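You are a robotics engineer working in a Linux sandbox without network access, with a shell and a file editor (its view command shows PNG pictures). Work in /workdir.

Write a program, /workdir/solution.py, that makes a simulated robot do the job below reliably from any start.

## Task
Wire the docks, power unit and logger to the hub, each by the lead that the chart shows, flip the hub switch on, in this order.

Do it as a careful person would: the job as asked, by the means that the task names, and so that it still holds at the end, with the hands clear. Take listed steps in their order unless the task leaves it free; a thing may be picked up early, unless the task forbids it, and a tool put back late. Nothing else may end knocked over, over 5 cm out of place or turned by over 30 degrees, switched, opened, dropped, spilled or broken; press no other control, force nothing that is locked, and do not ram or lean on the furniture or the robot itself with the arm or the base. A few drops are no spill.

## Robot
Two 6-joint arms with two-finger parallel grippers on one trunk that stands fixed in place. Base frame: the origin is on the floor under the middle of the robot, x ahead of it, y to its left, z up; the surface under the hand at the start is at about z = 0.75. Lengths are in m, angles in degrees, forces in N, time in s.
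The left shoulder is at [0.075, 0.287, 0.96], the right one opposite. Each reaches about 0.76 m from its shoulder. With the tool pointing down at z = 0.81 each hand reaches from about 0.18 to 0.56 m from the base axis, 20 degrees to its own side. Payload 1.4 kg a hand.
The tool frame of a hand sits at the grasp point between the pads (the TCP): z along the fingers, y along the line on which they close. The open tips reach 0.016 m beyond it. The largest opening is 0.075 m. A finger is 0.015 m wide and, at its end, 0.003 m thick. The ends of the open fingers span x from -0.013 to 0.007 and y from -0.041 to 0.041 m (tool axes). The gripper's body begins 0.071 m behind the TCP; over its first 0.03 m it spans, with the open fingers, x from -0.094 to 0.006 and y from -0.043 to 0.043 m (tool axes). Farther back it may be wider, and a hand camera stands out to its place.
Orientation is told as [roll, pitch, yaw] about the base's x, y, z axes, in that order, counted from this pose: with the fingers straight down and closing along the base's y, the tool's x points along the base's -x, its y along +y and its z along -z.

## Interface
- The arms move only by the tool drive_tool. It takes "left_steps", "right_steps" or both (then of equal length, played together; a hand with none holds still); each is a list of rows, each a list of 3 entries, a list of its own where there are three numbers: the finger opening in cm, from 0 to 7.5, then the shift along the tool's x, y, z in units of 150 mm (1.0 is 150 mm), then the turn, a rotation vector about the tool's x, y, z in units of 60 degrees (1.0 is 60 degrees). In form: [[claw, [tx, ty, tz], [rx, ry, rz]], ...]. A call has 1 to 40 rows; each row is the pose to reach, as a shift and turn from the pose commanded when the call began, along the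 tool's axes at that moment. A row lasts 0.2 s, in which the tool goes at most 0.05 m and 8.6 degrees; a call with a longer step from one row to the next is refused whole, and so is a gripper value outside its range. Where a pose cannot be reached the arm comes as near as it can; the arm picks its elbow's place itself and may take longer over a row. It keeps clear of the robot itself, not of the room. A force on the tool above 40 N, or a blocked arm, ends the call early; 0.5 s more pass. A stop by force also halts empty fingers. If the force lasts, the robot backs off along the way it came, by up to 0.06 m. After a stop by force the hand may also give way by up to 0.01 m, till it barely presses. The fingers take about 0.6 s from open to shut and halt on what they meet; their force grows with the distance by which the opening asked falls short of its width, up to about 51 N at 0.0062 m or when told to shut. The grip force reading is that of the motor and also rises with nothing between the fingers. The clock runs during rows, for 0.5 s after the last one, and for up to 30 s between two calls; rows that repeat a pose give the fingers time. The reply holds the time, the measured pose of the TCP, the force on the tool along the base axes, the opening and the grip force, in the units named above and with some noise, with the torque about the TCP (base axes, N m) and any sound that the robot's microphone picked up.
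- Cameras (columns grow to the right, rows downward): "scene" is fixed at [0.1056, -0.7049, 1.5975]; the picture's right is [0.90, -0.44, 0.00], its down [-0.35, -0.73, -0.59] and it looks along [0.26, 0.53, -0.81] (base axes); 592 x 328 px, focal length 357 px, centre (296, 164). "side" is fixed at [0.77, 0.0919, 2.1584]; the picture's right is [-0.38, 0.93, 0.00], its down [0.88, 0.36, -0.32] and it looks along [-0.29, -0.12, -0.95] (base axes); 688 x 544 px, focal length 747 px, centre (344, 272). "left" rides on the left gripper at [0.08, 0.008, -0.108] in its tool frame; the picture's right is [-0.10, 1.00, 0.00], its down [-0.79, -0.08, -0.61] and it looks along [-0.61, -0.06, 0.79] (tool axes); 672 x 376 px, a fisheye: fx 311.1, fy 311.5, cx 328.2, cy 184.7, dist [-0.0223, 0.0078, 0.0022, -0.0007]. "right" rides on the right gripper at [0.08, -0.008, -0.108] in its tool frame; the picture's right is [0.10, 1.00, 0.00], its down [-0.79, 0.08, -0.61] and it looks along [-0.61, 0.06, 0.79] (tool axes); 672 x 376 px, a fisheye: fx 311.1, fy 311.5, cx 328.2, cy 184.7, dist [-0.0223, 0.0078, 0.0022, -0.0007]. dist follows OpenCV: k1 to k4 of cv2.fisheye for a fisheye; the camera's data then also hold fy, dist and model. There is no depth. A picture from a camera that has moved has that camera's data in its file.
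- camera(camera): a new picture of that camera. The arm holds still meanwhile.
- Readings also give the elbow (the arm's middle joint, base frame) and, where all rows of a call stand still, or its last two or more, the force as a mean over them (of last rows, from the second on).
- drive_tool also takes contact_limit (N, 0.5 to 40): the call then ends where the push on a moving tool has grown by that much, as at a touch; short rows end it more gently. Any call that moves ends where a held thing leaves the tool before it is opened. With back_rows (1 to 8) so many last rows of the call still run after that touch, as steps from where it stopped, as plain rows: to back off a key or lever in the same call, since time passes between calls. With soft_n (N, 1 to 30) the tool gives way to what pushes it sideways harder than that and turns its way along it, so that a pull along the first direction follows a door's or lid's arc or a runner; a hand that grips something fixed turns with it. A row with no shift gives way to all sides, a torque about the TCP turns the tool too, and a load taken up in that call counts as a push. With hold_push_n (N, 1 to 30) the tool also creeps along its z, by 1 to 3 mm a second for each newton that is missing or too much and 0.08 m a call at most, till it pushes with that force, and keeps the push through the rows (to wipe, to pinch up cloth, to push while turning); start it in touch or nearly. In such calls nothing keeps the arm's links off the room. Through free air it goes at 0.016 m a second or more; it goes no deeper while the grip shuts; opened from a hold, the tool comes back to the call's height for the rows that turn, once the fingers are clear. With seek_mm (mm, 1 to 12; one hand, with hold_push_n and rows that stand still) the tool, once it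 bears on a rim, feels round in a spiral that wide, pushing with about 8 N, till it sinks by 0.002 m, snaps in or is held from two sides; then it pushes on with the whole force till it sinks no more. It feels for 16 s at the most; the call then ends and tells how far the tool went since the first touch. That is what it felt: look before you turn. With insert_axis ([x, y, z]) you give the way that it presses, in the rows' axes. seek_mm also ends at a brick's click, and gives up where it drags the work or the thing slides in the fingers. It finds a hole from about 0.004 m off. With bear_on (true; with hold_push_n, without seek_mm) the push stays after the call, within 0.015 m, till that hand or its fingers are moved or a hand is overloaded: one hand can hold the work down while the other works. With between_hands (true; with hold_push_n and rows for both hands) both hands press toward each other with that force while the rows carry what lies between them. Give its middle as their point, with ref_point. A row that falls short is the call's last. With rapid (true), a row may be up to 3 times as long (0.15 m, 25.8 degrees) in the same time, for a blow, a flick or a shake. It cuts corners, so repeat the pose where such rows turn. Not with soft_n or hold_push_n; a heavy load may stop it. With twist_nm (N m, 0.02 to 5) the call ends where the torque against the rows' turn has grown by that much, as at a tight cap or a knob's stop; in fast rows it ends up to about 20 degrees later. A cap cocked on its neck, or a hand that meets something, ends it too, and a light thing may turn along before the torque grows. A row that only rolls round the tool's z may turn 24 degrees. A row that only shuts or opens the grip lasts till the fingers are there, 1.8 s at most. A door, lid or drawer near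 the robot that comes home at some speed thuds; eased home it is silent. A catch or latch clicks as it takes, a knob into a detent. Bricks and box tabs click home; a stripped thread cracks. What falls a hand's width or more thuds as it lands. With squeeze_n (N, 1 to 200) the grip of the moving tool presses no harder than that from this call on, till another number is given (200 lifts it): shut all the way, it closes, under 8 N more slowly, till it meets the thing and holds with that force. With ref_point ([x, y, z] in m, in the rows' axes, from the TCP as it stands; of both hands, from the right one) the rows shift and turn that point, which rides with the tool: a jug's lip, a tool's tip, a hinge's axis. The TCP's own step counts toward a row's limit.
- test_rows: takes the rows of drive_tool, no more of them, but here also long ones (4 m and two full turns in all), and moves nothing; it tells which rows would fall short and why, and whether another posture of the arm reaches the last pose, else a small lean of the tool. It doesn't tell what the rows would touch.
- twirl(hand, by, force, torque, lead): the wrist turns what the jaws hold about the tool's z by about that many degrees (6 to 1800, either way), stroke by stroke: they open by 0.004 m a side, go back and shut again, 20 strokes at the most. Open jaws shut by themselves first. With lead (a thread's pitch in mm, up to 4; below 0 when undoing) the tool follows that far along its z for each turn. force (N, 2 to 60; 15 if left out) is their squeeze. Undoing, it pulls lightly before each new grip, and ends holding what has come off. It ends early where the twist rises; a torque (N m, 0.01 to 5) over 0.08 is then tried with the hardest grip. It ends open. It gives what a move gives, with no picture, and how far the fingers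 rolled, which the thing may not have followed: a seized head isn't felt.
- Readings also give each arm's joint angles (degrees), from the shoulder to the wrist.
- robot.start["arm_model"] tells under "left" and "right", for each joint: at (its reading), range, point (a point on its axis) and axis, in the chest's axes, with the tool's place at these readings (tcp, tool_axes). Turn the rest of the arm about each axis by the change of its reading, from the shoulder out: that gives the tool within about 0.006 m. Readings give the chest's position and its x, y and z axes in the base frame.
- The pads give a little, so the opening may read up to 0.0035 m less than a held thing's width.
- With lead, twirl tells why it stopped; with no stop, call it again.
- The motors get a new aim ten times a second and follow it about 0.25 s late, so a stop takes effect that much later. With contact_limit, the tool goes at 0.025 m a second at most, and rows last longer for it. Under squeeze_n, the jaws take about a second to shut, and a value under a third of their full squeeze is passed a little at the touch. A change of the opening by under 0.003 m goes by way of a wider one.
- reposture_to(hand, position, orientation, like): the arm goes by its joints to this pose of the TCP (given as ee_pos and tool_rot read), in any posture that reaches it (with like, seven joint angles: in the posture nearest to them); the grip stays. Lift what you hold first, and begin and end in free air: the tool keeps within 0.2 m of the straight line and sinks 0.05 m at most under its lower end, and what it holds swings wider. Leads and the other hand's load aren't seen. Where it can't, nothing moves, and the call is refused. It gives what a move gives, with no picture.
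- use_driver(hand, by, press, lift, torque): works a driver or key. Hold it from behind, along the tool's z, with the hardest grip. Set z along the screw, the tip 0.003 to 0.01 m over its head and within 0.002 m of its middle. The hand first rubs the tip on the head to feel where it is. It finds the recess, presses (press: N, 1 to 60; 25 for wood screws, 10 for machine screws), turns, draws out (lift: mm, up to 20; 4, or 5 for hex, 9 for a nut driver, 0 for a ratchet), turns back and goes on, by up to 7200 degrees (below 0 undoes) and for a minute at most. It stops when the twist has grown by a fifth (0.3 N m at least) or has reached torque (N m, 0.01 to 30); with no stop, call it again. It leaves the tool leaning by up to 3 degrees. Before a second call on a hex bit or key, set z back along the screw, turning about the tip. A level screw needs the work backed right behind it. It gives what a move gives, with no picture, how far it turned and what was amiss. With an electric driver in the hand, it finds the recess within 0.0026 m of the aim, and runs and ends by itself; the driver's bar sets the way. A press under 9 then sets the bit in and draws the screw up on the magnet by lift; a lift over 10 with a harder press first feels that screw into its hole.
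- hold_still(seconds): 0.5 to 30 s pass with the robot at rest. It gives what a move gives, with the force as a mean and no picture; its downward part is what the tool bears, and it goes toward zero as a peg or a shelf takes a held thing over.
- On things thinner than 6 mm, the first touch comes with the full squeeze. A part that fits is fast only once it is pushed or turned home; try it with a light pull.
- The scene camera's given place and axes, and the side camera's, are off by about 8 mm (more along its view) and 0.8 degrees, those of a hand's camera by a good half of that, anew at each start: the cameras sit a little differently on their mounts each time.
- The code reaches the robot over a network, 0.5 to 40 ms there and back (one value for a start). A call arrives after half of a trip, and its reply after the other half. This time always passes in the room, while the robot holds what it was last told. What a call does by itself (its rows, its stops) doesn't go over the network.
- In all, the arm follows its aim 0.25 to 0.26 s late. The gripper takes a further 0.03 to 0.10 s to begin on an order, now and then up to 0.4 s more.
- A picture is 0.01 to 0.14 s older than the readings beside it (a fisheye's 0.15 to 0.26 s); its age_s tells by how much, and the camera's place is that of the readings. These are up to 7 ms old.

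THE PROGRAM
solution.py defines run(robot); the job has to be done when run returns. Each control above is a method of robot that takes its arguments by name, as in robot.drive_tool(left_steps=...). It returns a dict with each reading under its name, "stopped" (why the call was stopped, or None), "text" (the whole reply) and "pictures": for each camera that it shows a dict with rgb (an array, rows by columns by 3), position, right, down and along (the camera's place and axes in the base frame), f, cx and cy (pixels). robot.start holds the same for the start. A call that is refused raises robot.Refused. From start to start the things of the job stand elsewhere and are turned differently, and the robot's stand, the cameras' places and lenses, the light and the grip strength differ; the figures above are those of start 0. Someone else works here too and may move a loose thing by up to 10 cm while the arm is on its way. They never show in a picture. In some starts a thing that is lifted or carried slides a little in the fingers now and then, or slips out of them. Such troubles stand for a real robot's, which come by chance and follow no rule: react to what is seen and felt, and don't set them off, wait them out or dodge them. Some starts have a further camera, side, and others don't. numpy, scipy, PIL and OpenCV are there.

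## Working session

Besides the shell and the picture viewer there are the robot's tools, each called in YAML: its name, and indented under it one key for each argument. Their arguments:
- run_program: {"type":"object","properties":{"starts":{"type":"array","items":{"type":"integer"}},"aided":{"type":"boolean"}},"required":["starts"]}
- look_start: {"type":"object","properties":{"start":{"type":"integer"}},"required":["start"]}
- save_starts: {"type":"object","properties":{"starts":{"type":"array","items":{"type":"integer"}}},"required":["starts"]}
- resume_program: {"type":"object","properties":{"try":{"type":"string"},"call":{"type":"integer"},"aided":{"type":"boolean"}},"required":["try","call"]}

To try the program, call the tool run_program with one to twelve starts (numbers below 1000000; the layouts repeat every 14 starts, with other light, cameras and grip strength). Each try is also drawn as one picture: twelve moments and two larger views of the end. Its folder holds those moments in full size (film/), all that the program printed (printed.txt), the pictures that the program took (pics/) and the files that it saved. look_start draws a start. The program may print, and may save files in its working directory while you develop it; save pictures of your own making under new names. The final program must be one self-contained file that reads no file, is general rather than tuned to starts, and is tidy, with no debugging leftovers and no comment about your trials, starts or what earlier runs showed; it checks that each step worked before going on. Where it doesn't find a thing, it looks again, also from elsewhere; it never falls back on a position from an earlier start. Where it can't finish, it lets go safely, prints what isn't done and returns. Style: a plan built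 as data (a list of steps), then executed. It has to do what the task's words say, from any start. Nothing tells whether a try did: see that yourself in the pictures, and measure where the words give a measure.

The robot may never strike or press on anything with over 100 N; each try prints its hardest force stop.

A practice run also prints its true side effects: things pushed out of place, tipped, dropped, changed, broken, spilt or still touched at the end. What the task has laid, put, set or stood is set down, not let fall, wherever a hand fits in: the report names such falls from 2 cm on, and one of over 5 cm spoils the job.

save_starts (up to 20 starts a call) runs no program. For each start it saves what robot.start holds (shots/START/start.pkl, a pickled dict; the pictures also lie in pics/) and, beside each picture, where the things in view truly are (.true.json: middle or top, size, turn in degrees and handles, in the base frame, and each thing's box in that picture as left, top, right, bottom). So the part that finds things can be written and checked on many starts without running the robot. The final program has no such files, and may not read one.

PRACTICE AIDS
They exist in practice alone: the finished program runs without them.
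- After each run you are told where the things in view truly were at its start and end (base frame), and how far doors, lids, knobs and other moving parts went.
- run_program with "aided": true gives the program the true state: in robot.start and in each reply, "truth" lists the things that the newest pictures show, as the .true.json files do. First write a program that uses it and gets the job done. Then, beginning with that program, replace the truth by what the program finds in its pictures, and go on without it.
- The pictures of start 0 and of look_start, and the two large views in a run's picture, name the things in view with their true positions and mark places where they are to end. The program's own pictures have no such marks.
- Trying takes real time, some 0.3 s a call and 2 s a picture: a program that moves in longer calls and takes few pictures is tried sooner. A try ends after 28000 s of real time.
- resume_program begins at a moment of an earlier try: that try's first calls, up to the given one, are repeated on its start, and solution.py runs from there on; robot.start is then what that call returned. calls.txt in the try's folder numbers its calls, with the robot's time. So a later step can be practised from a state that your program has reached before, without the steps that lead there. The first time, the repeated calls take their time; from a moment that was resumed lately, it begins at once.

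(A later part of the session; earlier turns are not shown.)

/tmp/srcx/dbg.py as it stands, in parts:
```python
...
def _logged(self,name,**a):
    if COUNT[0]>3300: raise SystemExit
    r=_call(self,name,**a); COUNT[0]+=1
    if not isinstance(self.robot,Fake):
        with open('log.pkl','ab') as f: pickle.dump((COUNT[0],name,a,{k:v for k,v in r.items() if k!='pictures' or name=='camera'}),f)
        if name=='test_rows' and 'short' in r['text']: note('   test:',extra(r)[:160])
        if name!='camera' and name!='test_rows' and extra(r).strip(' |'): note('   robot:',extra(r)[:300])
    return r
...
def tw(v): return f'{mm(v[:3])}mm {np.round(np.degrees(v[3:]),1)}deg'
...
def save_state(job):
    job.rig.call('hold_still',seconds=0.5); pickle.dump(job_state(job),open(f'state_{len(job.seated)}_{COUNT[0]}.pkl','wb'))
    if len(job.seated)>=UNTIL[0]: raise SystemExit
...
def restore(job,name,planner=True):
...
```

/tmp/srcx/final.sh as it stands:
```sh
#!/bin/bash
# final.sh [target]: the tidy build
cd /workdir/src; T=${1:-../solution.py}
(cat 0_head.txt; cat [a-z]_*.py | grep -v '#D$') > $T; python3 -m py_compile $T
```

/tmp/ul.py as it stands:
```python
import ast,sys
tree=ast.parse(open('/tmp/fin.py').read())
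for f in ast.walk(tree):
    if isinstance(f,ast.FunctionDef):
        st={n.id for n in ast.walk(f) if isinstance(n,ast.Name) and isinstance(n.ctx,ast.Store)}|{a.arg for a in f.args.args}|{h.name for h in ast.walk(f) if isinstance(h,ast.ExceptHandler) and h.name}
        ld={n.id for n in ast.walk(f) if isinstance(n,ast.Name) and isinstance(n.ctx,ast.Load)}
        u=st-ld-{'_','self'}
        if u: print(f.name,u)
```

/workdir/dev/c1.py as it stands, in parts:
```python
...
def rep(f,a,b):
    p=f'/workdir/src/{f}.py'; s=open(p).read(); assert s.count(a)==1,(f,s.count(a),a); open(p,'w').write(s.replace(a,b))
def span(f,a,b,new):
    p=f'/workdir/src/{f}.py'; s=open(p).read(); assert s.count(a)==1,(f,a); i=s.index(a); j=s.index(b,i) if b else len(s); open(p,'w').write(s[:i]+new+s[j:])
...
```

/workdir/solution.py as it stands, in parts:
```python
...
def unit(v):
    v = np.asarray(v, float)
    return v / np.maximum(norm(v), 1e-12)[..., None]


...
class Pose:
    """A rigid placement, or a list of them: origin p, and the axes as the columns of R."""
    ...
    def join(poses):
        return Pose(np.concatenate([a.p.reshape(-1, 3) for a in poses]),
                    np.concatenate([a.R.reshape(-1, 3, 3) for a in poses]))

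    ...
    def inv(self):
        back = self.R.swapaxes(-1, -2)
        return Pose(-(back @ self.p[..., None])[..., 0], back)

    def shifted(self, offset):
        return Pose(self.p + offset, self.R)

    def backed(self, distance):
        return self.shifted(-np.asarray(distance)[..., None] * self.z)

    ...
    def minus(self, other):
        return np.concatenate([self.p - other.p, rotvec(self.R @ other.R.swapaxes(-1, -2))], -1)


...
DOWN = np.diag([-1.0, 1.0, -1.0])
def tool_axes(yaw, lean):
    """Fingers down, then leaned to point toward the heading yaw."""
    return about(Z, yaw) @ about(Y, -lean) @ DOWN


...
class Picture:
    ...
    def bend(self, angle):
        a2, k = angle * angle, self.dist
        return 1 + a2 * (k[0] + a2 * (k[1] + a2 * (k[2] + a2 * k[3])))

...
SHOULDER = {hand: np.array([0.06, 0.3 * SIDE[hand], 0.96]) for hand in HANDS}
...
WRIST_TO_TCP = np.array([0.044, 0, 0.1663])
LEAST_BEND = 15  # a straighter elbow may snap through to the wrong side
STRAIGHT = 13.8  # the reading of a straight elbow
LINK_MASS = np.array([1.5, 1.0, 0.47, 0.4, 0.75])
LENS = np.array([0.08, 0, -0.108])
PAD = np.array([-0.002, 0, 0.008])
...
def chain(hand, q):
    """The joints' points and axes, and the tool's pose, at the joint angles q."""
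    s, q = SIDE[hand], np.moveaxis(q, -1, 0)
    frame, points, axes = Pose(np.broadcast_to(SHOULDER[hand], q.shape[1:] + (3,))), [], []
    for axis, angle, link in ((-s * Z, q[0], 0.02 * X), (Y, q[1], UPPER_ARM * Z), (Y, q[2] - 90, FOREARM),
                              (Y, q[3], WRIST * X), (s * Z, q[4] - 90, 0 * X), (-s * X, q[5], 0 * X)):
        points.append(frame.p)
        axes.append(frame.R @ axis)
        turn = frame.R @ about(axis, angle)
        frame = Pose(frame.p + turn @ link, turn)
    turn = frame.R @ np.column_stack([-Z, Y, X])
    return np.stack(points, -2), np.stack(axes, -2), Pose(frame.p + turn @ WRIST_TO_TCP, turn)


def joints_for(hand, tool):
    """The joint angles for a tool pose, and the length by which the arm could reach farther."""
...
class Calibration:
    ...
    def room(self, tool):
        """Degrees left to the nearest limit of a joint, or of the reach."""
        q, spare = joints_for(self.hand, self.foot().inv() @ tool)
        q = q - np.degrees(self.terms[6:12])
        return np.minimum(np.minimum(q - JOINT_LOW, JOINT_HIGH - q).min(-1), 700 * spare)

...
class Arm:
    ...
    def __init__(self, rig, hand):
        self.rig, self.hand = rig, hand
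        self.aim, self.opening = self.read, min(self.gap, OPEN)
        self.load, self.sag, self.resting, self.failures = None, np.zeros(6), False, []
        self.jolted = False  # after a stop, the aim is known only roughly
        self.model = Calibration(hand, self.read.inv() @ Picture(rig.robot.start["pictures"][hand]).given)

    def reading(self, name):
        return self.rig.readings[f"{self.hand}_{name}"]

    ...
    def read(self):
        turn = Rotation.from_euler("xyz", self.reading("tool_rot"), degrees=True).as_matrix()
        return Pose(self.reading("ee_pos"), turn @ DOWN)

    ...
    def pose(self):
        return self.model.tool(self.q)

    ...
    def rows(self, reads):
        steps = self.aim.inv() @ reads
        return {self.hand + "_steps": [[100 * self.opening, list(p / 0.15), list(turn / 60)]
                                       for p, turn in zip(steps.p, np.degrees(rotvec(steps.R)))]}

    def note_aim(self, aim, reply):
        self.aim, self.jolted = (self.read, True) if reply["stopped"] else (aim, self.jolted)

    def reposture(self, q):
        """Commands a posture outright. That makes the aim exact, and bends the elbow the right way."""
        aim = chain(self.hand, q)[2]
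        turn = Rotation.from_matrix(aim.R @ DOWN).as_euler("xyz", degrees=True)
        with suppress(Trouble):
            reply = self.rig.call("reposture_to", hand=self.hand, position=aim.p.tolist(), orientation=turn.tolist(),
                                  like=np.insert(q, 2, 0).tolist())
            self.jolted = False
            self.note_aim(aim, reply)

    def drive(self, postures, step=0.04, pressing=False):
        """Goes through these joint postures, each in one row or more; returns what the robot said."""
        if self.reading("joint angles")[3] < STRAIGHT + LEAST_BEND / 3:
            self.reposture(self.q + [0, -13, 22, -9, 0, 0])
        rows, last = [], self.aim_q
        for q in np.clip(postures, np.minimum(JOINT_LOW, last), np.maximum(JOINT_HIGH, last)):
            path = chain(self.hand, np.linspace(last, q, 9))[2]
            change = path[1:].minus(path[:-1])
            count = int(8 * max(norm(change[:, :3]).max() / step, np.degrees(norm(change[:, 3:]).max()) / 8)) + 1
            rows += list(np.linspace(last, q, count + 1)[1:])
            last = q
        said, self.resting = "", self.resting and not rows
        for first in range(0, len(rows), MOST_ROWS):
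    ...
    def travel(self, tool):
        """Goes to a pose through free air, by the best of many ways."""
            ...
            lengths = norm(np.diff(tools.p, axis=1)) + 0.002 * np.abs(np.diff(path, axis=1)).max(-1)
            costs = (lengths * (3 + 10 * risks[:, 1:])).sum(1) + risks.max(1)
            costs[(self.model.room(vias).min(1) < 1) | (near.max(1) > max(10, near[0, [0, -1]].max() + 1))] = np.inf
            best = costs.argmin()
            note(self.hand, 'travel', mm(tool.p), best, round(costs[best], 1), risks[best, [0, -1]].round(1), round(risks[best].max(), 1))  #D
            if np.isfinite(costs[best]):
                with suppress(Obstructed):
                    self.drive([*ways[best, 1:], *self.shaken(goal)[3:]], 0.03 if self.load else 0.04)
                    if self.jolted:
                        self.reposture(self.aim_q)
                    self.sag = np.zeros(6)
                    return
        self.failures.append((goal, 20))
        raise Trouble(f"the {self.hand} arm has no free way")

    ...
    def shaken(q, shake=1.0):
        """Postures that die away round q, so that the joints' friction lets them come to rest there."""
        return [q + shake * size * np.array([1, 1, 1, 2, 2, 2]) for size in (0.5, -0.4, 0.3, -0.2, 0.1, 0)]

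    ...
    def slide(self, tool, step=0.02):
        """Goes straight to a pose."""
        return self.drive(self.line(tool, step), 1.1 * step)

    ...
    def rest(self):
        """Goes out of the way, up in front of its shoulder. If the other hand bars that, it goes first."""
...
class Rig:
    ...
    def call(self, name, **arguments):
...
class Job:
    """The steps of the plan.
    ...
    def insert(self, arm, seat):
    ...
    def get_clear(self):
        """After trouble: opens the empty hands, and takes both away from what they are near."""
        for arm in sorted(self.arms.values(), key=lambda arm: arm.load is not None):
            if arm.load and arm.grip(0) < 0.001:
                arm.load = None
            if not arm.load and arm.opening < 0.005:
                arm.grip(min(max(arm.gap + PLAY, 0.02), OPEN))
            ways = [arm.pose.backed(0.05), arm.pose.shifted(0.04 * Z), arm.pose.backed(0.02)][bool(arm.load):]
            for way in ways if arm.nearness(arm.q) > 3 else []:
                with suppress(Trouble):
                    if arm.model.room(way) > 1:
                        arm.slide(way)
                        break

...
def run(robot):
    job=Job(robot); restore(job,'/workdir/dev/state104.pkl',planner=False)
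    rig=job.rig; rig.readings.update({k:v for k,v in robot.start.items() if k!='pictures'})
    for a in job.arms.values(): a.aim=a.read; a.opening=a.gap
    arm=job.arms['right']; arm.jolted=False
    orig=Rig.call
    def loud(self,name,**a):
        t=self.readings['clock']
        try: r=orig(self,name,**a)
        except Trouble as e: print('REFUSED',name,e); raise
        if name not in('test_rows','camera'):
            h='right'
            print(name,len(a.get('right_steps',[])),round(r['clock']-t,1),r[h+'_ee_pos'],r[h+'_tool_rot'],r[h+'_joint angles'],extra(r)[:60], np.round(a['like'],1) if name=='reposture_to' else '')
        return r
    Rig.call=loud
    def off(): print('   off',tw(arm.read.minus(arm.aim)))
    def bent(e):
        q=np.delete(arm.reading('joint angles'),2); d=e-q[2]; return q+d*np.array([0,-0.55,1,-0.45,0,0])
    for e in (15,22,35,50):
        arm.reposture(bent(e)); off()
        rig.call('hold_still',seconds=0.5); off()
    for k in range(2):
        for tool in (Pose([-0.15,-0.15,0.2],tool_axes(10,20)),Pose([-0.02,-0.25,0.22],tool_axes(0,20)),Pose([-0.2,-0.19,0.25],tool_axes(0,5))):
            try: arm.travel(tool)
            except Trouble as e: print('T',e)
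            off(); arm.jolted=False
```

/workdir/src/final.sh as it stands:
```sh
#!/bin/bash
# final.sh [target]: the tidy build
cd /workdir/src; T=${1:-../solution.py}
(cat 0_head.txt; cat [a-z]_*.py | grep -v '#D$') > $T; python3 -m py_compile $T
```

```bash
cd /workdir/src; cat > /tmp/tail.py <<'E'
def run(robot):
    job=Job(robot); restore(job,'/workdir/dev/state104.pkl',planner=False)
    rig=job.rig; rig.readings.update({k:v for k,v in robot.start.items() if k!='pictures'})
    for a in job.arms.values(): a.aim=a.read; a.opening=a.gap
    arm=job.arms['left']; arm.opening=0.01
    def off(s=''): print('   off',s,tw(arm.read.minus(arm.aim)))
    for lean,depth,step in ((20,0.03,0.004),(35,0.04,0.008),(10,0.05,0.02)):
        arm.jolted=False
        top=Pose([-0.15,0.3,0.06],tool_axes(0,lean))
        arm.travel(top); arm.drive(arm.shaken(arm.aim_q)); off('before'); arm.aim=arm.read
        try: arm.slide(top.shifted(-0.04*Z)); arm.slide(top.shifted(-(0.05+depth)*Z),step)
        except Trouble as e: print('T',e)
        reads=[arm.read]
        for k in range(3):
            r=rig.call('hold_still',seconds=0.5); reads.append(arm.read); print('   ',r['clock'],tw(arm.read.minus(reads[0])),arm.reading('force'))
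        aim0=arm.aim
        arm.slide(top); arm.drive(arm.shaken(arm.aim_q)); off('after')
        W=arm.read@arm.aim.inv()
        for r in reads: print('      cmd - read',tw((W@aim0).minus(r)))
        arm.aim=arm.read
    arm.jolted=False; arm.rest()
    arm=job.arms['right']
    def bent(e,lift=0):
        q=np.delete(arm.reading('joint angles'),2); d=e-q[2]; return q+d*np.array([0,-0.5,1,-0.5,0,0])+lift*np.array([0,-1,0,0.5,0,0])
    def say(s): print(s,rig.readings['clock'],arm.reading('ee_pos'),arm.reading('joint angles'))
    base=bent(STRAIGHT,14); arm.reposture(base); say('lifted')
    for k in range(8):
        arm.reposture(base+np.array([0,-0.5,1,-0.5,0,0])*(k%2*6)); say('straight')
        arm.reposture(base+[0,-18,36,-18,0,0]); say('bent')
        if arm.reading('joint angles')[3]>30:
            print('RECOVERED',k)
            break
    rig.call('hold_still',seconds=2); say('held'); off()
    for k in range(2):
        for tool in (Pose([-0.15,-0.15,0.2],tool_axes(10,20)),Pose([-0.02,-0.25,0.22],tool_axes(0,20)),Pose([-0.2,-0.19,0.25],tool_axes(0,5))):
            try: arm.travel(tool)
            except Trouble as e: print('T',e); rig.call('hold_still',seconds=0.5); arm.aim=arm.read
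            off(); arm.jolted=False; say('travel')
E
cat [a-z]_*.py dbg.py /tmp/tail.py > ../solution.py; python3 -m py_compile ../solution.py
```

```text
(no output)
```

resume_program:
  try: "041_start104"
  call: 2201

```text
start 104: the program ran to its end; ended at 2549 s after 83 calls; force stops 1, the hardest at 41 N; side effects: none; picture: runs/051_start104/film.png
truly, at the start (base frame, m): red lead middle [0.312, 0.044, 0.752]; red plug middle [0.32, -0.119, 0.754], turned -173.0 degrees; red plug middle [0.309, 0.208, 0.754], turned 2.0 degrees; yellow lead middle [0.337, -0.246, 0.754]; yellow plug middle [0.396, -0.093, 0.754], turned -19.0 degrees; yellow plug middle [0.29, -0.402, 0.754], turned 168.0 degrees; green lead middle [0.339, 0.122, 0.752]; green plug middle [0.344, -0.042, 0.754], turned -172.0 degrees; green plug middle [0.352, 0.285, 0.754], turned -6.0 degrees; blue lead middle [0.321, -0.346, 0.752]; blue plug middle [0.305, -0.182, 0.754], turned 10.0 degrees; blue plug middle [0.314, -0.51, 0.754], turned 171.0 degrees; black lead middle [0.47, 0.065, 0.753]; black plug middle [0.469, -0.101, 0.755], turned 179.0 degrees; black plug middle [0.472, 0.23, 0.755], turned -1.0 degrees; white lead middle [0.467, -0.403, 0.753]
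truly, at the end (base frame, m): red lead middle [0.608, -0.053, 0.821]; red plug middle [0.538, -0.088, 0.791], turned 178.0 degrees; red plug middle [0.613, 0.011, 0.793], turned -177.0 degrees; yellow lead middle [0.569, -0.126, 0.838]; yellow plug middle [0.537, -0.122, 0.792], turned 1.0 degrees; yellow plug middle [0.614, -0.09, 0.794], turned 1.0 degrees; green lead middle [0.589, -0.123, 0.837]; green plug middle [0.537, -0.156, 0.791], turned -180.0 degrees; green plug middle [0.614, -0.189, 0.793], turned 177.0 degrees; blue lead middle [0.617, -0.219, 0.82]; blue plug middle [0.538, -0.19, 0.791], turned 180.0 degrees; blue plug middle [0.611, -0.29, 0.793], turned 177.0 degrees; black lead middle [0.548, 0.046, 0.865]; black plug middle [0.538, -0.054, 0.791], turned 180.0 degrees; black plug middle [0.559, 0.136, 0.791], turned -89.0 degrees; white lead middle [0.565, -0.317, 0.832]
[ -1.1   1.  -51. ]mm [-0.2 -0.8 -0. ]deg
lifted 2507.8 [0.6522, -0.3896, 0.991] [-5.7, 62.3, 0.0, 13.7, 65.2, 108.9, 33.4]
straight 2508.5 [0.6507, -0.3899, 0.9785] [-5.7, 62.5, 0.0, 15.5, 64.9, 108.8, 33.5]
bent 2509.6 [0.6205, -0.3862, 0.9322] [-5.7, 72.3, 0.0, 2.4, 78.8, 108.8, 34.1]
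straight 2510.7 [0.6443, -0.389, 0.9707] [-5.7, 66.7, 0.0, 7.9, 70.3, 108.8, 33.6]
bent 2511.9 [0.6342, -0.3877, 0.9811] [-5.7, 67.7, 0.0, 2.6, 75.2, 108.8, 34.0]
straight 2513.0 [0.644, -0.3891, 0.9609] [-5.7, 67.2, 0.0, 8.8, 69.9, 108.8, 33.6]
bent 2514.1 [0.6345, -0.3878, 0.9806] [-5.7, 67.8, 0.0, 2.6, 75.2, 108.8, 34.0]
straight 2515.1 [0.6427, -0.389, 0.9566] [-5.7, 69.0, 0.0, 5.9, 71.7, 108.8, 33.6]
bent 2516.3 [0.6333, -0.3883, 0.981] [-5.8, 67.7, 0.0, 2.5, 75.5, 108.8, 34.0]
straight 2517.4 [0.6435, -0.3893, 0.9625] [-5.7, 67.5, 0.0, 7.9, 70.5, 108.8, 33.6]
bent 2518.6 [0.6356, -0.3884, 0.9817] [-5.7, 67.8, 0.0, 2.5, 74.8, 108.8, 33.9]
straight 2519.7 [0.6432, -0.389, 0.9613] [-5.7, 67.5, 0.0, 8.0, 70.6, 108.8, 33.6]
bent 2520.9 [0.6344, -0.388, 0.9828] [-5.7, 67.6, 0.0, 2.5, 75.1, 108.8, 34.0]
straight 2522.0 [0.6435, -0.3891, 0.9556] [-5.7, 68.5, 0.0, 7.1, 70.9, 108.8, 33.6]
bent 2523.1 [0.6332, -0.3877, 0.983] [-5.7, 67.5, 0.0, 2.5, 75.5, 108.8, 34.0]
straight 2524.2 [0.6429, -0.3901, 0.9645] [-5.8, 67.6, 0.0, 7.2, 71.0, 108.7, 33.5]
bent 2525.4 [0.6357, -0.3878, 0.9825] [-5.7, 67.7, 0.0, 2.5, 74.9, 108.8, 34.0]
held 2527.9 [0.6337, -0.3874, 0.9767] [-5.7, 68.4, 0.0, 2.1, 75.6, 108.8, 34.0]
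   off  [11.1 -1.2 12.7]mm [ 0.5  1.5 -0.3]deg
T stopped in row 12 (right hand): the arm was blocked; the commanded pose is now the measured one
   off  [0. 0. 0.]mm [0. 0. 0.]deg
travel 2534.0 [0.5836, -0.2896, 0.9652] [1.3, 67.8, 0.0, 1.0, 88.4, 89.2, -5.3]
T stopped in row 8 (right hand): the arm was blocked; the commanded pose is now the measured one
   off  [0. 0. 0.]mm [0. 0. 0.]deg
travel 2539.8 [0.5152, -0.3942, 0.9861] [-11.8, 27.5, 0.0, 70.4, 54.8, 86.7, -11.4]
   off  [-2.8 -0.6 -6.4]mm [ 0.1  1.4 -0.1]deg
travel 2542.5 [0.3346, -0.333, 0.9958] [-5.8, 2.1, 0.0, 98.0, 70.7, 90.3, -6.0]
   off  [ 2.5 -1.9 -2.1]mm [ 0.1  0.4 -0.3]deg
travel 2544.5 [0.3909, -0.2908, 0.9565] [1.5, -0.5, 0.0, 111.4, 43.9, 87.8, -8.0]
   off  [ 2.5 -1.  -0.9]mm [-0.1  0.1 -0. ]deg
travel 2547.0 [0.5194, -0.3952, 0.9785] [-11.8, 30.6, 0.0, 67.0, 57.0, 86.8, -11.4]
   off  [ 3.  -1.3 -0.2]mm [ 0.1  0.2 -0.1]deg
travel 2549.4 [0.3404, -0.3337, 1.002] [-5.9, 2.3, 0.0, 96.4, 70.9, 90.0, -6.1]
```

```bash
cd /workdir/runs; cat $(ls -d 0*_start104 | tail -1)/printed.txt | cut -c1-240
```

```text
   off before [-1.3 -0.1 -0.8]mm [-0.1  0.3  0. ]deg
    2473.3 [0. 0. 0.]mm [-0.  -0.  -0.1]deg [-10.9, 3.8, 30.4]
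    2474.3 [0. 0. 0.]mm [-0.  -0.  -0.1]deg [-10.1, 3.3, 31.2]
    2475.3 [0. 0. 0.]mm [-0.  -0.  -0.1]deg [-10.0, 4.8, 31.4]
   off after [-0.3  0.4 -1.4]mm [ 0.1 -0.1  0. ]deg
      cmd - read [ -2.7   1.1 -37.7]mm [0.1 0.5 0.1]deg
      cmd - read [ -2.7   1.1 -37.7]mm [0.1 0.5 0.2]deg
      cmd - read [ -2.7   1.1 -37.7]mm [0.1 0.5 0.2]deg
      cmd - read [ -2.7   1.1 -37.7]mm [0.1 0.5 0.2]deg
   off before [1.2 0.9 1.5]mm [ 0.  -0.3  0.2]deg
T stopped in row 6 (left hand): the force on the tool passed its limit at 41 N (the readings are from after the stop); the commanded pose is now the measured one
    2486.4 [-0.1 -0.1  0. ]mm [-0.  -0.   0.1]deg [-0.8, -0.7, 2.7]
    2487.4 [-0.1 -0.1  0. ]mm [-0.  -0.   0.1]deg [-1.6, 0.6, 3.4]
    2488.4 [-0.2 -0.1  0. ]mm [-0.  -0.   0.1]deg [-1.4, -0.1, 3.3]
   off after [ 0.3 -0.3 -1.9]mm [-0.4  0.1  0.3]deg
      cmd - read [ 0.2 -0.5 -1.9]mm [-0.4  0.1  0.3]deg
      cmd - read [ 0.3 -0.4 -1.9]mm [-0.4  0.1  0.2]deg
      cmd - read [ 0.3 -0.4 -1.9]mm [-0.4  0.1  0.2]deg
      cmd - read [ 0.4 -0.4 -1.9]mm [-0.4  0.1  0.2]deg
   off before [-0.8  0.6 -1.6]mm [-0.3  0.1  0.2]deg
    2498.4 [-0.1  0.1  0. ]mm [ 0.   0.1 -0. ]deg [-7.5, 3.7, 34.6]
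    2499.5 [-0.1  0.1  0. ]mm [ 0.   0.1 -0. ]deg [-8.8, 4.1, 34.7]
    2500.5 [-0.1  0.   0. ]mm [ 0.   0.1 -0. ]deg [-6.3, 4.5, 35.0]
   off after [0.2 0.1 0.4]mm [ 0.1 -0.1 -0.3]deg
      cmd - read [ -1.2   1.  -51. ]mm [-0.2 -0.7 -0. ]deg
      cmd - read [ -1.1   0.9 -51. ]mm [-0.2 -0.8 -0. ]deg
      cmd - read [ -1.1   0.9 -51. ]mm [-0.2 -0.8 -0. ]deg
      cmd - read [ -1.1   1.  -51. ]mm [-0.2 -0.8 -0. ]deg
lifted 2507.8 [0.6522, -0.3896, 0.991] [-5.7, 62.3, 0.0, 13.7, 65.2, 108.9, 33.4]
straight 2508.5 [0.6507, -0.3899, 0.9785] [-5.7, 62.5, 0.0, 15.5, 64.9, 108.8, 33.5]
bent 2509.6 [0.6205, -0.3862, 0.9322] [-5.7, 72.3, 0.0, 2.4, 78.8, 108.8, 34.1]
straight 2510.7 [0.6443, -0.389, 0.9707] [-5.7, 66.7, 0.0, 7.9, 70.3, 108.8, 33.6]
bent 2511.9 [0.6342, -0.3877, 0.9811] [-5.7, 67.7, 0.0, 2.6, 75.2, 108.8, 34.0]
straight 2513.0 [0.644, -0.3891, 0.9609] [-5.7, 67.2, 0.0, 8.8, 69.9, 108.8, 33.6]
bent 2514.1 [0.6345, -0.3878, 0.9806] [-5.7, 67.8, 0.0, 2.6, 75.2, 108.8, 34.0]
straight 2515.1 [0.6427, -0.389, 0.9566] [-5.7, 69.0, 0.0, 5.9, 71.7, 108.8, 33.6]
bent 2516.3 [0.6333, -0.3883, 0.981] [-5.8, 67.7, 0.0, 2.5, 75.5, 108.8, 34.0]
straight 2517.4 [0.6435, -0.3893, 0.9625] [-5.7, 67.5, 0.0, 7.9, 70.5, 108.8, 33.6]
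bent 2518.6 [0.6356, -0.3884, 0.9817] [-5.7, 67.8, 0.0, 2.5, 74.8, 108.8, 33.9]
straight 2519.7 [0.6432, -0.389, 0.9613] [-5.7, 67.5, 0.0, 8.0, 70.6, 108.8, 33.6]
bent 2520.9 [0.6344, -0.388, 0.9828] [-5.7, 67.6, 0.0, 2.5, 75.1, 108.8, 34.0]
straight 2522.0 [0.6435, -0.3891, 0.9556] [-5.7, 68.5, 0.0, 7.1, 70.9, 108.8, 33.6]
bent 2523.1 [0.6332, -0.3877, 0.983] [-5.7, 67.5, 0.0, 2.5, 75.5, 108.8, 34.0]
straight 2524.2 [0.6429, -0.3901, 0.9645] [-5.8, 67.6, 0.0, 7.2, 71.0, 108.7, 33.5]
bent 2525.4 [0.6357, -0.3878, 0.9825] [-5.7, 67.7, 0.0, 2.5, 74.9, 108.8, 34.0]
held 2527.9 [0.6337, -0.3874, 0.9767] [-5.7, 68.4, 0.0, 2.1, 75.6, 108.8, 34.0]
   off  [11.1 -1.2 12.7]mm [ 0.5  1.5 -0.3]deg
T stopped in row 12 (right hand): the arm was blocked; the commanded pose is now the measured one
   off  [0. 0. 0.]mm [0. 0. 0.]deg
travel 2534.0 [0.5836, -0.2896, 0.9652] [1.3, 67.8, 0.0, 1.0, 88.4, 89.2, -5.3]
T stopped in row 8 (right hand): the arm was blocked; the commanded pose is now the measured one
   off  [0. 0. 0.]mm [0. 0. 0.]deg
travel 2539.8 [0.5152, -0.3942, 0.9861] [-11.8, 27.5, 0.0, 70.4, 54.8, 86.7, -11.4]
   off  [-2.8 -0.6 -6.4]mm [ 0.1  1.4 -0.1]deg
travel 2542.5 [0.3346, -0.333, 0.9958] [-5.8, 2.1, 0.0, 98.0, 70.7, 90.3, -6.0]
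   off  [ 2.5 -1.9 -2.1]mm [ 0.1  0.4 -0.3]deg
travel 2544.5 [0.3909, -0.2908, 0.9565] [1.5, -0.5, 0.0, 111.4, 43.9, 87.8, -8.0]
   off  [ 2.5 -1.  -0.9]mm [-0.1  0.1 -0. ]deg
travel 2547.0 [0.5194, -0.3952, 0.9785] [-11.8, 30.6, 0.0, 67.0, 57.0, 86.8, -11.4]
   off  [ 3.  -1.3 -0.2]mm [ 0.1  0.2 -0.1]deg
travel 2549.4 [0.3404, -0.3337, 1.002] [-5.9, 2.3, 0.0, 96.4, 70.9, 90.0, -6.1]
```

```bash
cd /workdir/dev; python3 - <<'E'
from c1 import *
rep(A,'''        if self.reading("joint angles")[3] < STRAIGHT + LEAST_BEND / 3:
            self.reposture(self.q + [0, -13, 22, -9, 0, 0])
''','')
span(A,'    def reposture(self, q):','    def drive(self, postures,','''    def bend_elbow(self):
        """Raises a straight arm with its wrist at the limit, which leaves the elbow only the right way to bend."""
        q = np.delete(self.reading("joint angles"), 2)
        if q[2] < STRAIGHT + LEAST_BEND / 3:
            q[1:4] = q[1] - 45, 60, 85
            aim = chain(self.hand, q)[2]
            turn = Rotation.from_matrix(aim.R @ DOWN).as_euler("xyz", degrees=True)
            self.note_aim(aim, self.rig.call("reposture_to", hand=self.hand, position=aim.p.tolist(),
                                             orientation=turn.tolist(), like=np.insert(q, 2, 0).tolist()))
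            self.rig.call("hold_still", seconds=2)

''')
rep(A,'''                    if self.jolted:
                        self.reposture(self.aim_q)
                    self.sag = np.zeros(6)
''','''                    self.aim, self.sag, self.jolted = self.read if self.jolted else self.aim, np.zeros(6), False
''')
rep(G,'''            ways = [arm.pose.backed(0.05), arm.pose.shifted(0.04 * Z)''','''            with suppress(Trouble):
                arm.bend_elbow()
            ways = [arm.pose.backed(0.05), arm.pose.shifted(0.04 * Z)''')
E
cd /workdir/src; cat > /tmp/tail.py <<'E'
def run(robot):
    job=Job(robot); restore(job,'/workdir/dev/state104.pkl',planner=False)
    rig=job.rig; rig.readings.update({k:v for k,v in robot.start.items() if k!='pictures'})
    for a in job.arms.values(): a.aim=a.read; a.opening=a.gap
    arm=job.arms['right']; arm.jolted=True
    def off(s=''): print('   off',s,tw(arm.read.minus(arm.aim)))
    def say(s): print(s,rig.readings['clock'],arm.reading('ee_pos'),arm.reading('joint angles'))
    job.get_clear(); say('cleared'); off()
    job.get_clear(); say('cleared'); off()
    for k in range(2):
        for tool in (Pose([-0.15,-0.15,0.2],tool_axes(10,20)),Pose([-0.02,-0.25,0.22],tool_axes(0,20)),Pose([-0.2,-0.19,0.25],tool_axes(0,5))):
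            try: arm.travel(tool)
            except Trouble as e: print('T',e); job.get_clear()
            off(); say('travel')
    # provoke it again, in other directions
    for y,z,lean in ((-0.45,0.15,30),(-0.1,0.3,45),(-0.3,0.2,20),(-0.3,0.25,60)):
        arm.jolted=True; arm.rest()
        try:
            arm.travel(Pose([-0.05,y,z],tool_axes(0,lean)))
            for k in range(12):
                if joints_for('right',arm.aim)[1]<-0.005: break
                way=unit(arm.aim@-WRIST_TO_TCP-SHOULDER['right'])
                aim=arm.aim.shifted(way*min(0.03,joints_for('right',arm.aim)[1]+0.006))
                arm.note_aim(aim,rig.call('drive_tool',**arm.rows(Pose.join([aim]))))
            say('stretched')
            aim=arm.aim.shifted(-way*0.02); arm.note_aim(aim,rig.call('drive_tool',**arm.rows(Pose.join([aim]*2)))); say('back')
        except Trouble as e: print('T',e)
        job.get_clear(); say('cleared'); off()
        try: arm.rest()
        except Trouble as e: print('T',e); job.get_clear()
        say('rest'); off()
E
cat [a-z]_*.py dbg.py /tmp/tail.py > ../solution.py; python3 -m py_compile ../solution.py
```

```text
(no output)
```

resume_program:
  try: "041_start104"
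  call: 2201

```text
start 104: the program ran to its end; ended at 2531 s after 58 calls; force stops 0; side effects: none; picture: runs/052_start104/film.png
truly, at the start (base frame, m): red lead middle [0.312, 0.044, 0.752]; red plug middle [0.32, -0.119, 0.754], turned -173.0 degrees; red plug middle [0.309, 0.208, 0.754], turned 2.0 degrees; yellow lead middle [0.337, -0.246, 0.754]; yellow plug middle [0.396, -0.093, 0.754], turned -19.0 degrees; yellow plug middle [0.29, -0.402, 0.754], turned 168.0 degrees; green lead middle [0.339, 0.122, 0.752]; green plug middle [0.344, -0.042, 0.754], turned -172.0 degrees; green plug middle [0.352, 0.285, 0.754], turned -6.0 degrees; blue lead middle [0.321, -0.346, 0.752]; blue plug middle [0.305, -0.182, 0.754], turned 10.0 degrees; blue plug middle [0.314, -0.51, 0.754], turned 171.0 degrees; black lead middle [0.47, 0.065, 0.753]; black plug middle [0.469, -0.101, 0.755], turned 179.0 degrees; black plug middle [0.472, 0.23, 0.755], turned -1.0 degrees; white lead middle [0.467, -0.403, 0.753]
truly, at the end (base frame, m): red lead middle [0.608, -0.053, 0.821]; red plug middle [0.538, -0.088, 0.791], turned 178.0 degrees; red plug middle [0.613, 0.011, 0.793], turned -177.0 degrees; yellow lead middle [0.569, -0.126, 0.838]; yellow plug middle [0.537, -0.122, 0.792], turned 1.0 degrees; yellow plug middle [0.614, -0.09, 0.794], turned 1.0 degrees; green lead middle [0.589, -0.123, 0.837]; green plug middle [0.537, -0.156, 0.791], turned -180.0 degrees; green plug middle [0.614, -0.189, 0.793], turned 177.0 degrees; blue lead middle [0.617, -0.219, 0.82]; blue plug middle [0.538, -0.19, 0.791], turned 180.0 degrees; blue plug middle [0.611, -0.29, 0.793], turned 177.0 degrees; black lead middle [0.548, 0.046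, 0.865]; black plug middle [0.538, -0.054, 0.791], turned 180.0 degrees; black plug middle [0.559, 0.136, 0.791], turned -89.0 degrees; white lead middle [0.565, -0.317, 0.832]
off  [10.1 -1.9  6.9]mm [-0.3 -3.9 -0.1]deg
   off  [0. 0. 0.]mm [0. 0. 0.]deg
travel 2470.9 [0.388, -0.2901, 0.9584] [1.7, -1.2, 0.0, 111.7, 44.2, 87.9, -8.1]
   off  [0.8 1.7 2.1]mm [-0.1 -0.3  0.1]deg
travel 2473.5 [0.5177, -0.3925, 0.9815] [-11.5, 29.6, 0.0, 67.9, 56.7, 86.7, -11.3]
   off  [ 0.1  0.1 -0.2]mm [ 0.  -0.1 -0. ]deg
travel 2476.1 [0.3375, -0.3323, 1.002] [-5.6, 1.4, 0.0, 97.2, 70.7, 90.2, -5.9]
   off  [ 0.6 -0.3  0. ]mm [-0.  -0.  -0.4]deg
travel 2478.1 [0.389, -0.2892, 0.9586] [1.9, -1.2, 0.0, 111.8, 43.9, 88.1, -7.6]
   off  [-0.1  0.7  0.8]mm [ 0.   0.  -0.2]deg
travel 2480.8 [0.5168, -0.3935, 0.9802] [-11.7, 29.7, 0.0, 68.0, 56.8, 86.8, -11.2]
   off  [ 0.5  0.6 -1.6]mm [ 0.1  0.1 -0.3]deg
travel 2483.2 [0.3379, -0.3318, 1.0006] [-5.6, 1.6, 0.0, 97.4, 70.5, 90.2, -5.6]
stretched 2490.7 [0.5385, -0.6466, 0.936] [-38.5, 64.0, 0.0, 20.5, 63.9, 72.4, -34.8]
back 2491.6 [0.5196, -0.6318, 0.9107] [-38.5, 53.8, 0.0, 44.6, 53.2, 72.4, -34.8]
cleared 2491.6 [0.5196, -0.6318, 0.9107] [-38.5, 53.8, 0.0, 44.6, 53.2, 72.4, -34.8]
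   off  [ -5.    6.5 -14.5]mm [ 1.3  1.4 -0.1]deg
rest 2495.1 [0.308, -0.3305, 1.0009] [-5.7, -4.9, 0.0, 103.6, 70.7, 90.4, -6.1]
   off  [-6.1  3.9 -1.3]mm [-0.  -0.   0.1]deg
stretched 2501.6 [0.5842, -0.2081, 1.1572] [12.1, 40.8, 0.0, 17.7, 69.4, 99.0, 8.0]
back 2502.8 [0.5663, -0.2118, 1.1251] [12.1, 28.5, 0.0, 45.4, 58.0, 99.0, 8.0]
cleared 2502.8 [0.5663, -0.2118, 1.1251] [12.1, 28.5, 0.0, 45.4, 58.0, 99.0, 8.0]
   off  [ -6.5  -1.6 -15.8]mm [-0.6  2.4  0.1]deg
rest 2506.0 [0.3093, -0.3353, 0.9994] [-6.6, -4.8, 0.0, 103.9, 70.1, 90.3, -6.7]
   off  [-4.8 -0.9 -2.8]mm [-0.1 -0.2 -0.2]deg
stretched 2511.7 [0.5639, -0.478, 0.9755] [-19.8, 60.9, 0.0, 13.7, 80.5, 83.9, -19.0]
back 2512.6 [0.5447, -0.471, 0.9794] [-19.9, 44.9, 0.0, 43.1, 66.8, 83.8, -18.9]
cleared 2512.6 [0.5447, -0.471, 0.9794] [-19.9, 44.9, 0.0, 43.1, 66.8, 83.8, -18.9]
   off  [-0.5 -1.2 -3.4]mm [-0.1 -0.3 -0.2]deg
rest 2515.7 [0.3122, -0.3344, 1.0002] [-6.4, -4.0, 0.0, 102.9, 70.4, 90.4, -6.6]
   off  [-1.9  0.  -2. ]mm [-0.1 -0.  -0.1]deg
stretched 2526.9 [0.642, -0.5262, 1.0547] [-25.9, 54.4, 0.0, 22.7, 49.2, 68.6, -13.8]
back 2527.8 [0.6306, -0.5206, 1.0648] [-25.9, 42.7, 0.0, 43.7, 37.3, 68.6, -13.8]
cleared 2527.8 [0.6306, -0.5206, 1.0648] [-25.9, 42.7, 0.0, 43.7, 37.3, 68.6, -13.8]
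   off  [ -3.4   1.7 -13.1]mm [ 0.8  1.5 -0. ]deg
rest 2531.3 [0.3097, -0.3323, 0.9983] [-6.1, -4.6, 0.0, 103.9, 70.1, 90.2, -6.5]
   off  [0. 0. 0.]mm [0. 0. 0.]deg
```

```bash
cd /workdir/runs; cat $(ls -d 0*_start104 | tail -1)/printed.txt | cut -c1-240
```

```text
cleared 2467.8 [0.4493, -0.3701, 0.9525] [-5.7, 38.1, 0.0, 60.4, 82.3, 108.9, 33.5]
   off  [10.1 -1.9  6.9]mm [-0.3 -3.9 -0.1]deg
cleared 2467.8 [0.4493, -0.3701, 0.9525] [-5.7, 38.1, 0.0, 60.4, 82.3, 108.9, 33.5]
   off  [10.1 -1.9  6.9]mm [-0.3 -3.9 -0.1]deg
   off  [0. 0. 0.]mm [0. 0. 0.]deg
travel 2470.9 [0.388, -0.2901, 0.9584] [1.7, -1.2, 0.0, 111.7, 44.2, 87.9, -8.1]
   off  [0.8 1.7 2.1]mm [-0.1 -0.3  0.1]deg
travel 2473.5 [0.5177, -0.3925, 0.9815] [-11.5, 29.6, 0.0, 67.9, 56.7, 86.7, -11.3]
   off  [ 0.1  0.1 -0.2]mm [ 0.  -0.1 -0. ]deg
travel 2476.1 [0.3375, -0.3323, 1.002] [-5.6, 1.4, 0.0, 97.2, 70.7, 90.2, -5.9]
   off  [ 0.6 -0.3  0. ]mm [-0.  -0.  -0.4]deg
travel 2478.1 [0.389, -0.2892, 0.9586] [1.9, -1.2, 0.0, 111.8, 43.9, 88.1, -7.6]
   off  [-0.1  0.7  0.8]mm [ 0.   0.  -0.2]deg
travel 2480.8 [0.5168, -0.3935, 0.9802] [-11.7, 29.7, 0.0, 68.0, 56.8, 86.8, -11.2]
   off  [ 0.5  0.6 -1.6]mm [ 0.1  0.1 -0.3]deg
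travel 2483.2 [0.3379, -0.3318, 1.0006] [-5.6, 1.6, 0.0, 97.4, 70.5, 90.2, -5.6]
stretched 2490.7 [0.5385, -0.6466, 0.936] [-38.5, 64.0, 0.0, 20.5, 63.9, 72.4, -34.8]
back 2491.6 [0.5196, -0.6318, 0.9107] [-38.5, 53.8, 0.0, 44.6, 53.2, 72.4, -34.8]
cleared 2491.6 [0.5196, -0.6318, 0.9107] [-38.5, 53.8, 0.0, 44.6, 53.2, 72.4, -34.8]
   off  [ -5.    6.5 -14.5]mm [ 1.3  1.4 -0.1]deg
rest 2495.1 [0.308, -0.3305, 1.0009] [-5.7, -4.9, 0.0, 103.6, 70.7, 90.4, -6.1]
   off  [-6.1  3.9 -1.3]mm [-0.  -0.   0.1]deg
stretched 2501.6 [0.5842, -0.2081, 1.1572] [12.1, 40.8, 0.0, 17.7, 69.4, 99.0, 8.0]
back 2502.8 [0.5663, -0.2118, 1.1251] [12.1, 28.5, 0.0, 45.4, 58.0, 99.0, 8.0]
cleared 2502.8 [0.5663, -0.2118, 1.1251] [12.1, 28.5, 0.0, 45.4, 58.0, 99.0, 8.0]
   off  [ -6.5  -1.6 -15.8]mm [-0.6  2.4  0.1]deg
rest 2506.0 [0.3093, -0.3353, 0.9994] [-6.6, -4.8, 0.0, 103.9, 70.1, 90.3, -6.7]
   off  [-4.8 -0.9 -2.8]mm [-0.1 -0.2 -0.2]deg
stretched 2511.7 [0.5639, -0.478, 0.9755] [-19.8, 60.9, 0.0, 13.7, 80.5, 83.9, -19.0]
back 2512.6 [0.5447, -0.471, 0.9794] [-19.9, 44.9, 0.0, 43.1, 66.8, 83.8, -18.9]
cleared 2512.6 [0.5447, -0.471, 0.9794] [-19.9, 44.9, 0.0, 43.1, 66.8, 83.8, -18.9]
   off  [-0.5 -1.2 -3.4]mm [-0.1 -0.3 -0.2]deg
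rest 2515.7 [0.3122, -0.3344, 1.0002] [-6.4, -4.0, 0.0, 102.9, 70.4, 90.4, -6.6]
   off  [-1.9  0.  -2. ]mm [-0.1 -0.  -0.1]deg
stretched 2526.9 [0.642, -0.5262, 1.0547] [-25.9, 54.4, 0.0, 22.7, 49.2, 68.6, -13.8]
back 2527.8 [0.6306, -0.5206, 1.0648] [-25.9, 42.7, 0.0, 43.7, 37.3, 68.6, -13.8]
cleared 2527.8 [0.6306, -0.5206, 1.0648] [-25.9, 42.7, 0.0, 43.7, 37.3, 68.6, -13.8]
   off  [ -3.4   1.7 -13.1]mm [ 0.8  1.5 -0. ]deg
rest 2531.3 [0.3097, -0.3323, 0.9983] [-6.1, -4.6, 0.0, 103.9, 70.1, 90.2, -6.5]
   off  [0. 0. 0.]mm [0. 0. 0.]deg
```

```bash
cd /workdir/dev; python3 - <<'E'
from c1 import *
rep(A,'700 * spare)','400 * spare)')
rep(A,'''                    self.aim, self.sag, self.jolted = self.read if self.jolted else self.aim, np.zeros(6), False
''','''                    if self.jolted:
                        self.aim, self.jolted = self.read, False
                    self.sag = np.zeros(6)
''')
rep(A,'''        self.jolted = False  # after a stop, the aim is known only roughly
''','''        self.jolted = False  # after a stop the aim is known only roughly, until the arm rests in free air
''')
rep(A,'''LEAST_BEND = 15  # a straighter elbow may snap through to the wrong side
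STRAIGHT = 13.8  # the reading of a straight elbow
''','''STRAIGHT = 13.8  # the reading of a straight elbow
LEAST_BEND = 15  # an elbow that is straighter than this may snap through to the wrong side
''')
E
cd /workdir; diff -r bak/src_11 src | head -90; src/final.sh; python3 dev/names.py solution.py; python3 /tmp/ul.py 2>&1 | tail; awk 'length>120' solution.py; wc -l solution.py; grep -n -i "start [0-9]\|trial\|debug\|note(" solution.py | head
```

```text
diff -r bak/src_11/e_arm.py src/e_arm.py
8a9,10
> STRAIGHT = 13.8  # the reading of a straight elbow
> LEAST_BEND = 15  # an elbow that is straighter than this may snap through to the wrong side
46c48
<     elbow = np.arccos(np.clip((span ** 2 - a * a - b * b) / (2 * a * b), -1, 1))
---
>     elbow = np.maximum(np.arccos(np.clip((span ** 2 - a * a - b * b) / (2 * a * b), -1, 1)), np.radians(LEAST_BEND))
111c113
<         return np.minimum(np.minimum(q - JOINT_LOW, JOINT_HIGH - q).min(-1), 700 * spare)
---
>         return np.minimum(np.minimum(q - JOINT_LOW, JOINT_HIGH - q).min(-1), 400 * spare)
218a221
>         self.jolted = False  # after a stop the aim is known only roughly, until the arm rests in free air
263a267,280
>     def note_aim(self, aim, reply):
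>         self.aim, self.jolted = (self.read, True) if reply["stopped"] else (aim, self.jolted)
> 
>     def bend_elbow(self):
>         """Raises a straight arm with its wrist at the limit, which leaves the elbow only the right way to bend."""
>         q = np.delete(self.reading("joint angles"), 2)
>         if q[2] < STRAIGHT + LEAST_BEND / 3:
>             q[1:4] = q[1] - 45, 60, 85
>             aim = chain(self.hand, q)[2]
>             turn = Rotation.from_matrix(aim.R @ DOWN).as_euler("xyz", degrees=True)
>             self.note_aim(aim, self.rig.call("reposture_to", hand=self.hand, position=aim.p.tolist(),
>                                              orientation=turn.tolist(), like=np.insert(q, 2, 0).tolist()))
>             self.rig.call("hold_still", seconds=2)
> 
285c302
<             self.aim = self.read if reply["stopped"] else reads[-1]
---
>             self.note_aim(reads[-1], reply)
299,300c316
<         if self.rig.call("drive_tool", **self.rows(Pose.join([self.aim] * rows)), **squeeze)["stopped"]:
<             self.aim = self.read
---
>         self.note_aim(self.aim, self.rig.call("drive_tool", **self.rows(Pose.join([self.aim] * rows)), **squeeze))
382a399,400
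>                     if self.jolted:
>                         self.aim, self.jolted = self.read, False
diff -r bak/src_11/g_job.py src/g_job.py
538a539,540
>             with suppress(Trouble):
>                 arm.bend_elbow()
unused ['DEVICE_TOP', 'run']
unused methods ['calibrate', 'switch_on', 'wire']
unused attrs []
unknown attrs []
2345 solution.py
```

```bash
cd /workdir; grep -n DEVICE_TOP solution.py; cat runs/041_start105/printed.txt | cut -c1-200; ls runs/041_start105/film; ls runs/041_start105/pics | grep png | sort -n | tail -8; cat dev/sw.py
```

```text
354:HUB_TOP, DEVICE_TOP = 0.0268, 0.0257
356:                    + [[0.0551, y - 0.0368, 0, 0.0935, y + 0.0368, DEVICE_TOP] for y in DOCK_Y.values()]
357:                    + [[-0.0038, y - 0.0375, 0, 0.1056, y + 0.0375, DEVICE_TOP] for y in UNIT_Y.values()])
361:           **{name + " dock": np.array([0.0742, y, DEVICE_TOP]) for name, y in DOCK_Y.items()},
362:           **{name: np.array([0.0216, y, DEVICE_TOP]) for name, y in UNIT_Y.items()}}
Plugged the yellow lead into '2'.
Plugged the yellow lead into 'yellow dock'.
Plugged the green lead into '3'.
Plugged the green lead into 'green dock'.
Setback: the red plug has turned in the fingers.
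Setback: the fingers are 0.0 mm apart, which does not fit the plug.
Plugged the red lead into '1'.
Plugged the red lead into 'red dock'.
Plugged the blue lead into '4'.
Plugged the blue lead into 'blue dock'.
Plugged the black lead into 'power unit'.
Setback: the black plug is no longer where it was.
Plugged the black lead into 'POWER'.
Plugged the white lead into 'DATA'.
Plugged the white lead into 'logger'.
All six leads snapped in at both ends, and the switch is on.
00_0s.png
01_45s.png
02_94s.png
03_153s.png
04_245s.png
05_379s.png
06_525s.png
07_684s.png
08_847s.png
09_1043s.png
10_1283s.png
11_1515s.png
1305_left.png
1306_right.png
1321_right.png
1322_left.png
1331_right.png
1332_left.png
1364_right.png
1392_right.png
import sys,glob,os,cv2,numpy as np
# the last two pictures of each try, cropped round the orange knob
run=sys.argv[1]; rows=[]
for s in sys.argv[2:]:
    fs=sorted(glob.glob(f'/workdir/runs/{run}_start{s}/pics/*.png'),key=lambda f:int(os.path.basename(f).split('_')[0]))[-2:]
    ims=[]
    for f in fs:
        im=cv2.imread(f); c=im[20:200,228:428]
        c=cv2.resize(c,None,fx=2,fy=2,interpolation=cv2.INTER_CUBIC); cv2.putText(c,f'{s} {os.path.basename(f)}',(3,14),0,0.5,(0,255,255),1); ims.append(c)
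    rows.append(np.hstack(ims))
while len(rows)%2: rows.append(rows[0]*0)
cv2.imwrite('/workdir/view/a.png',np.vstack([np.hstack(rows[i:i+2]) for i in range(0,len(rows),2)]))
```

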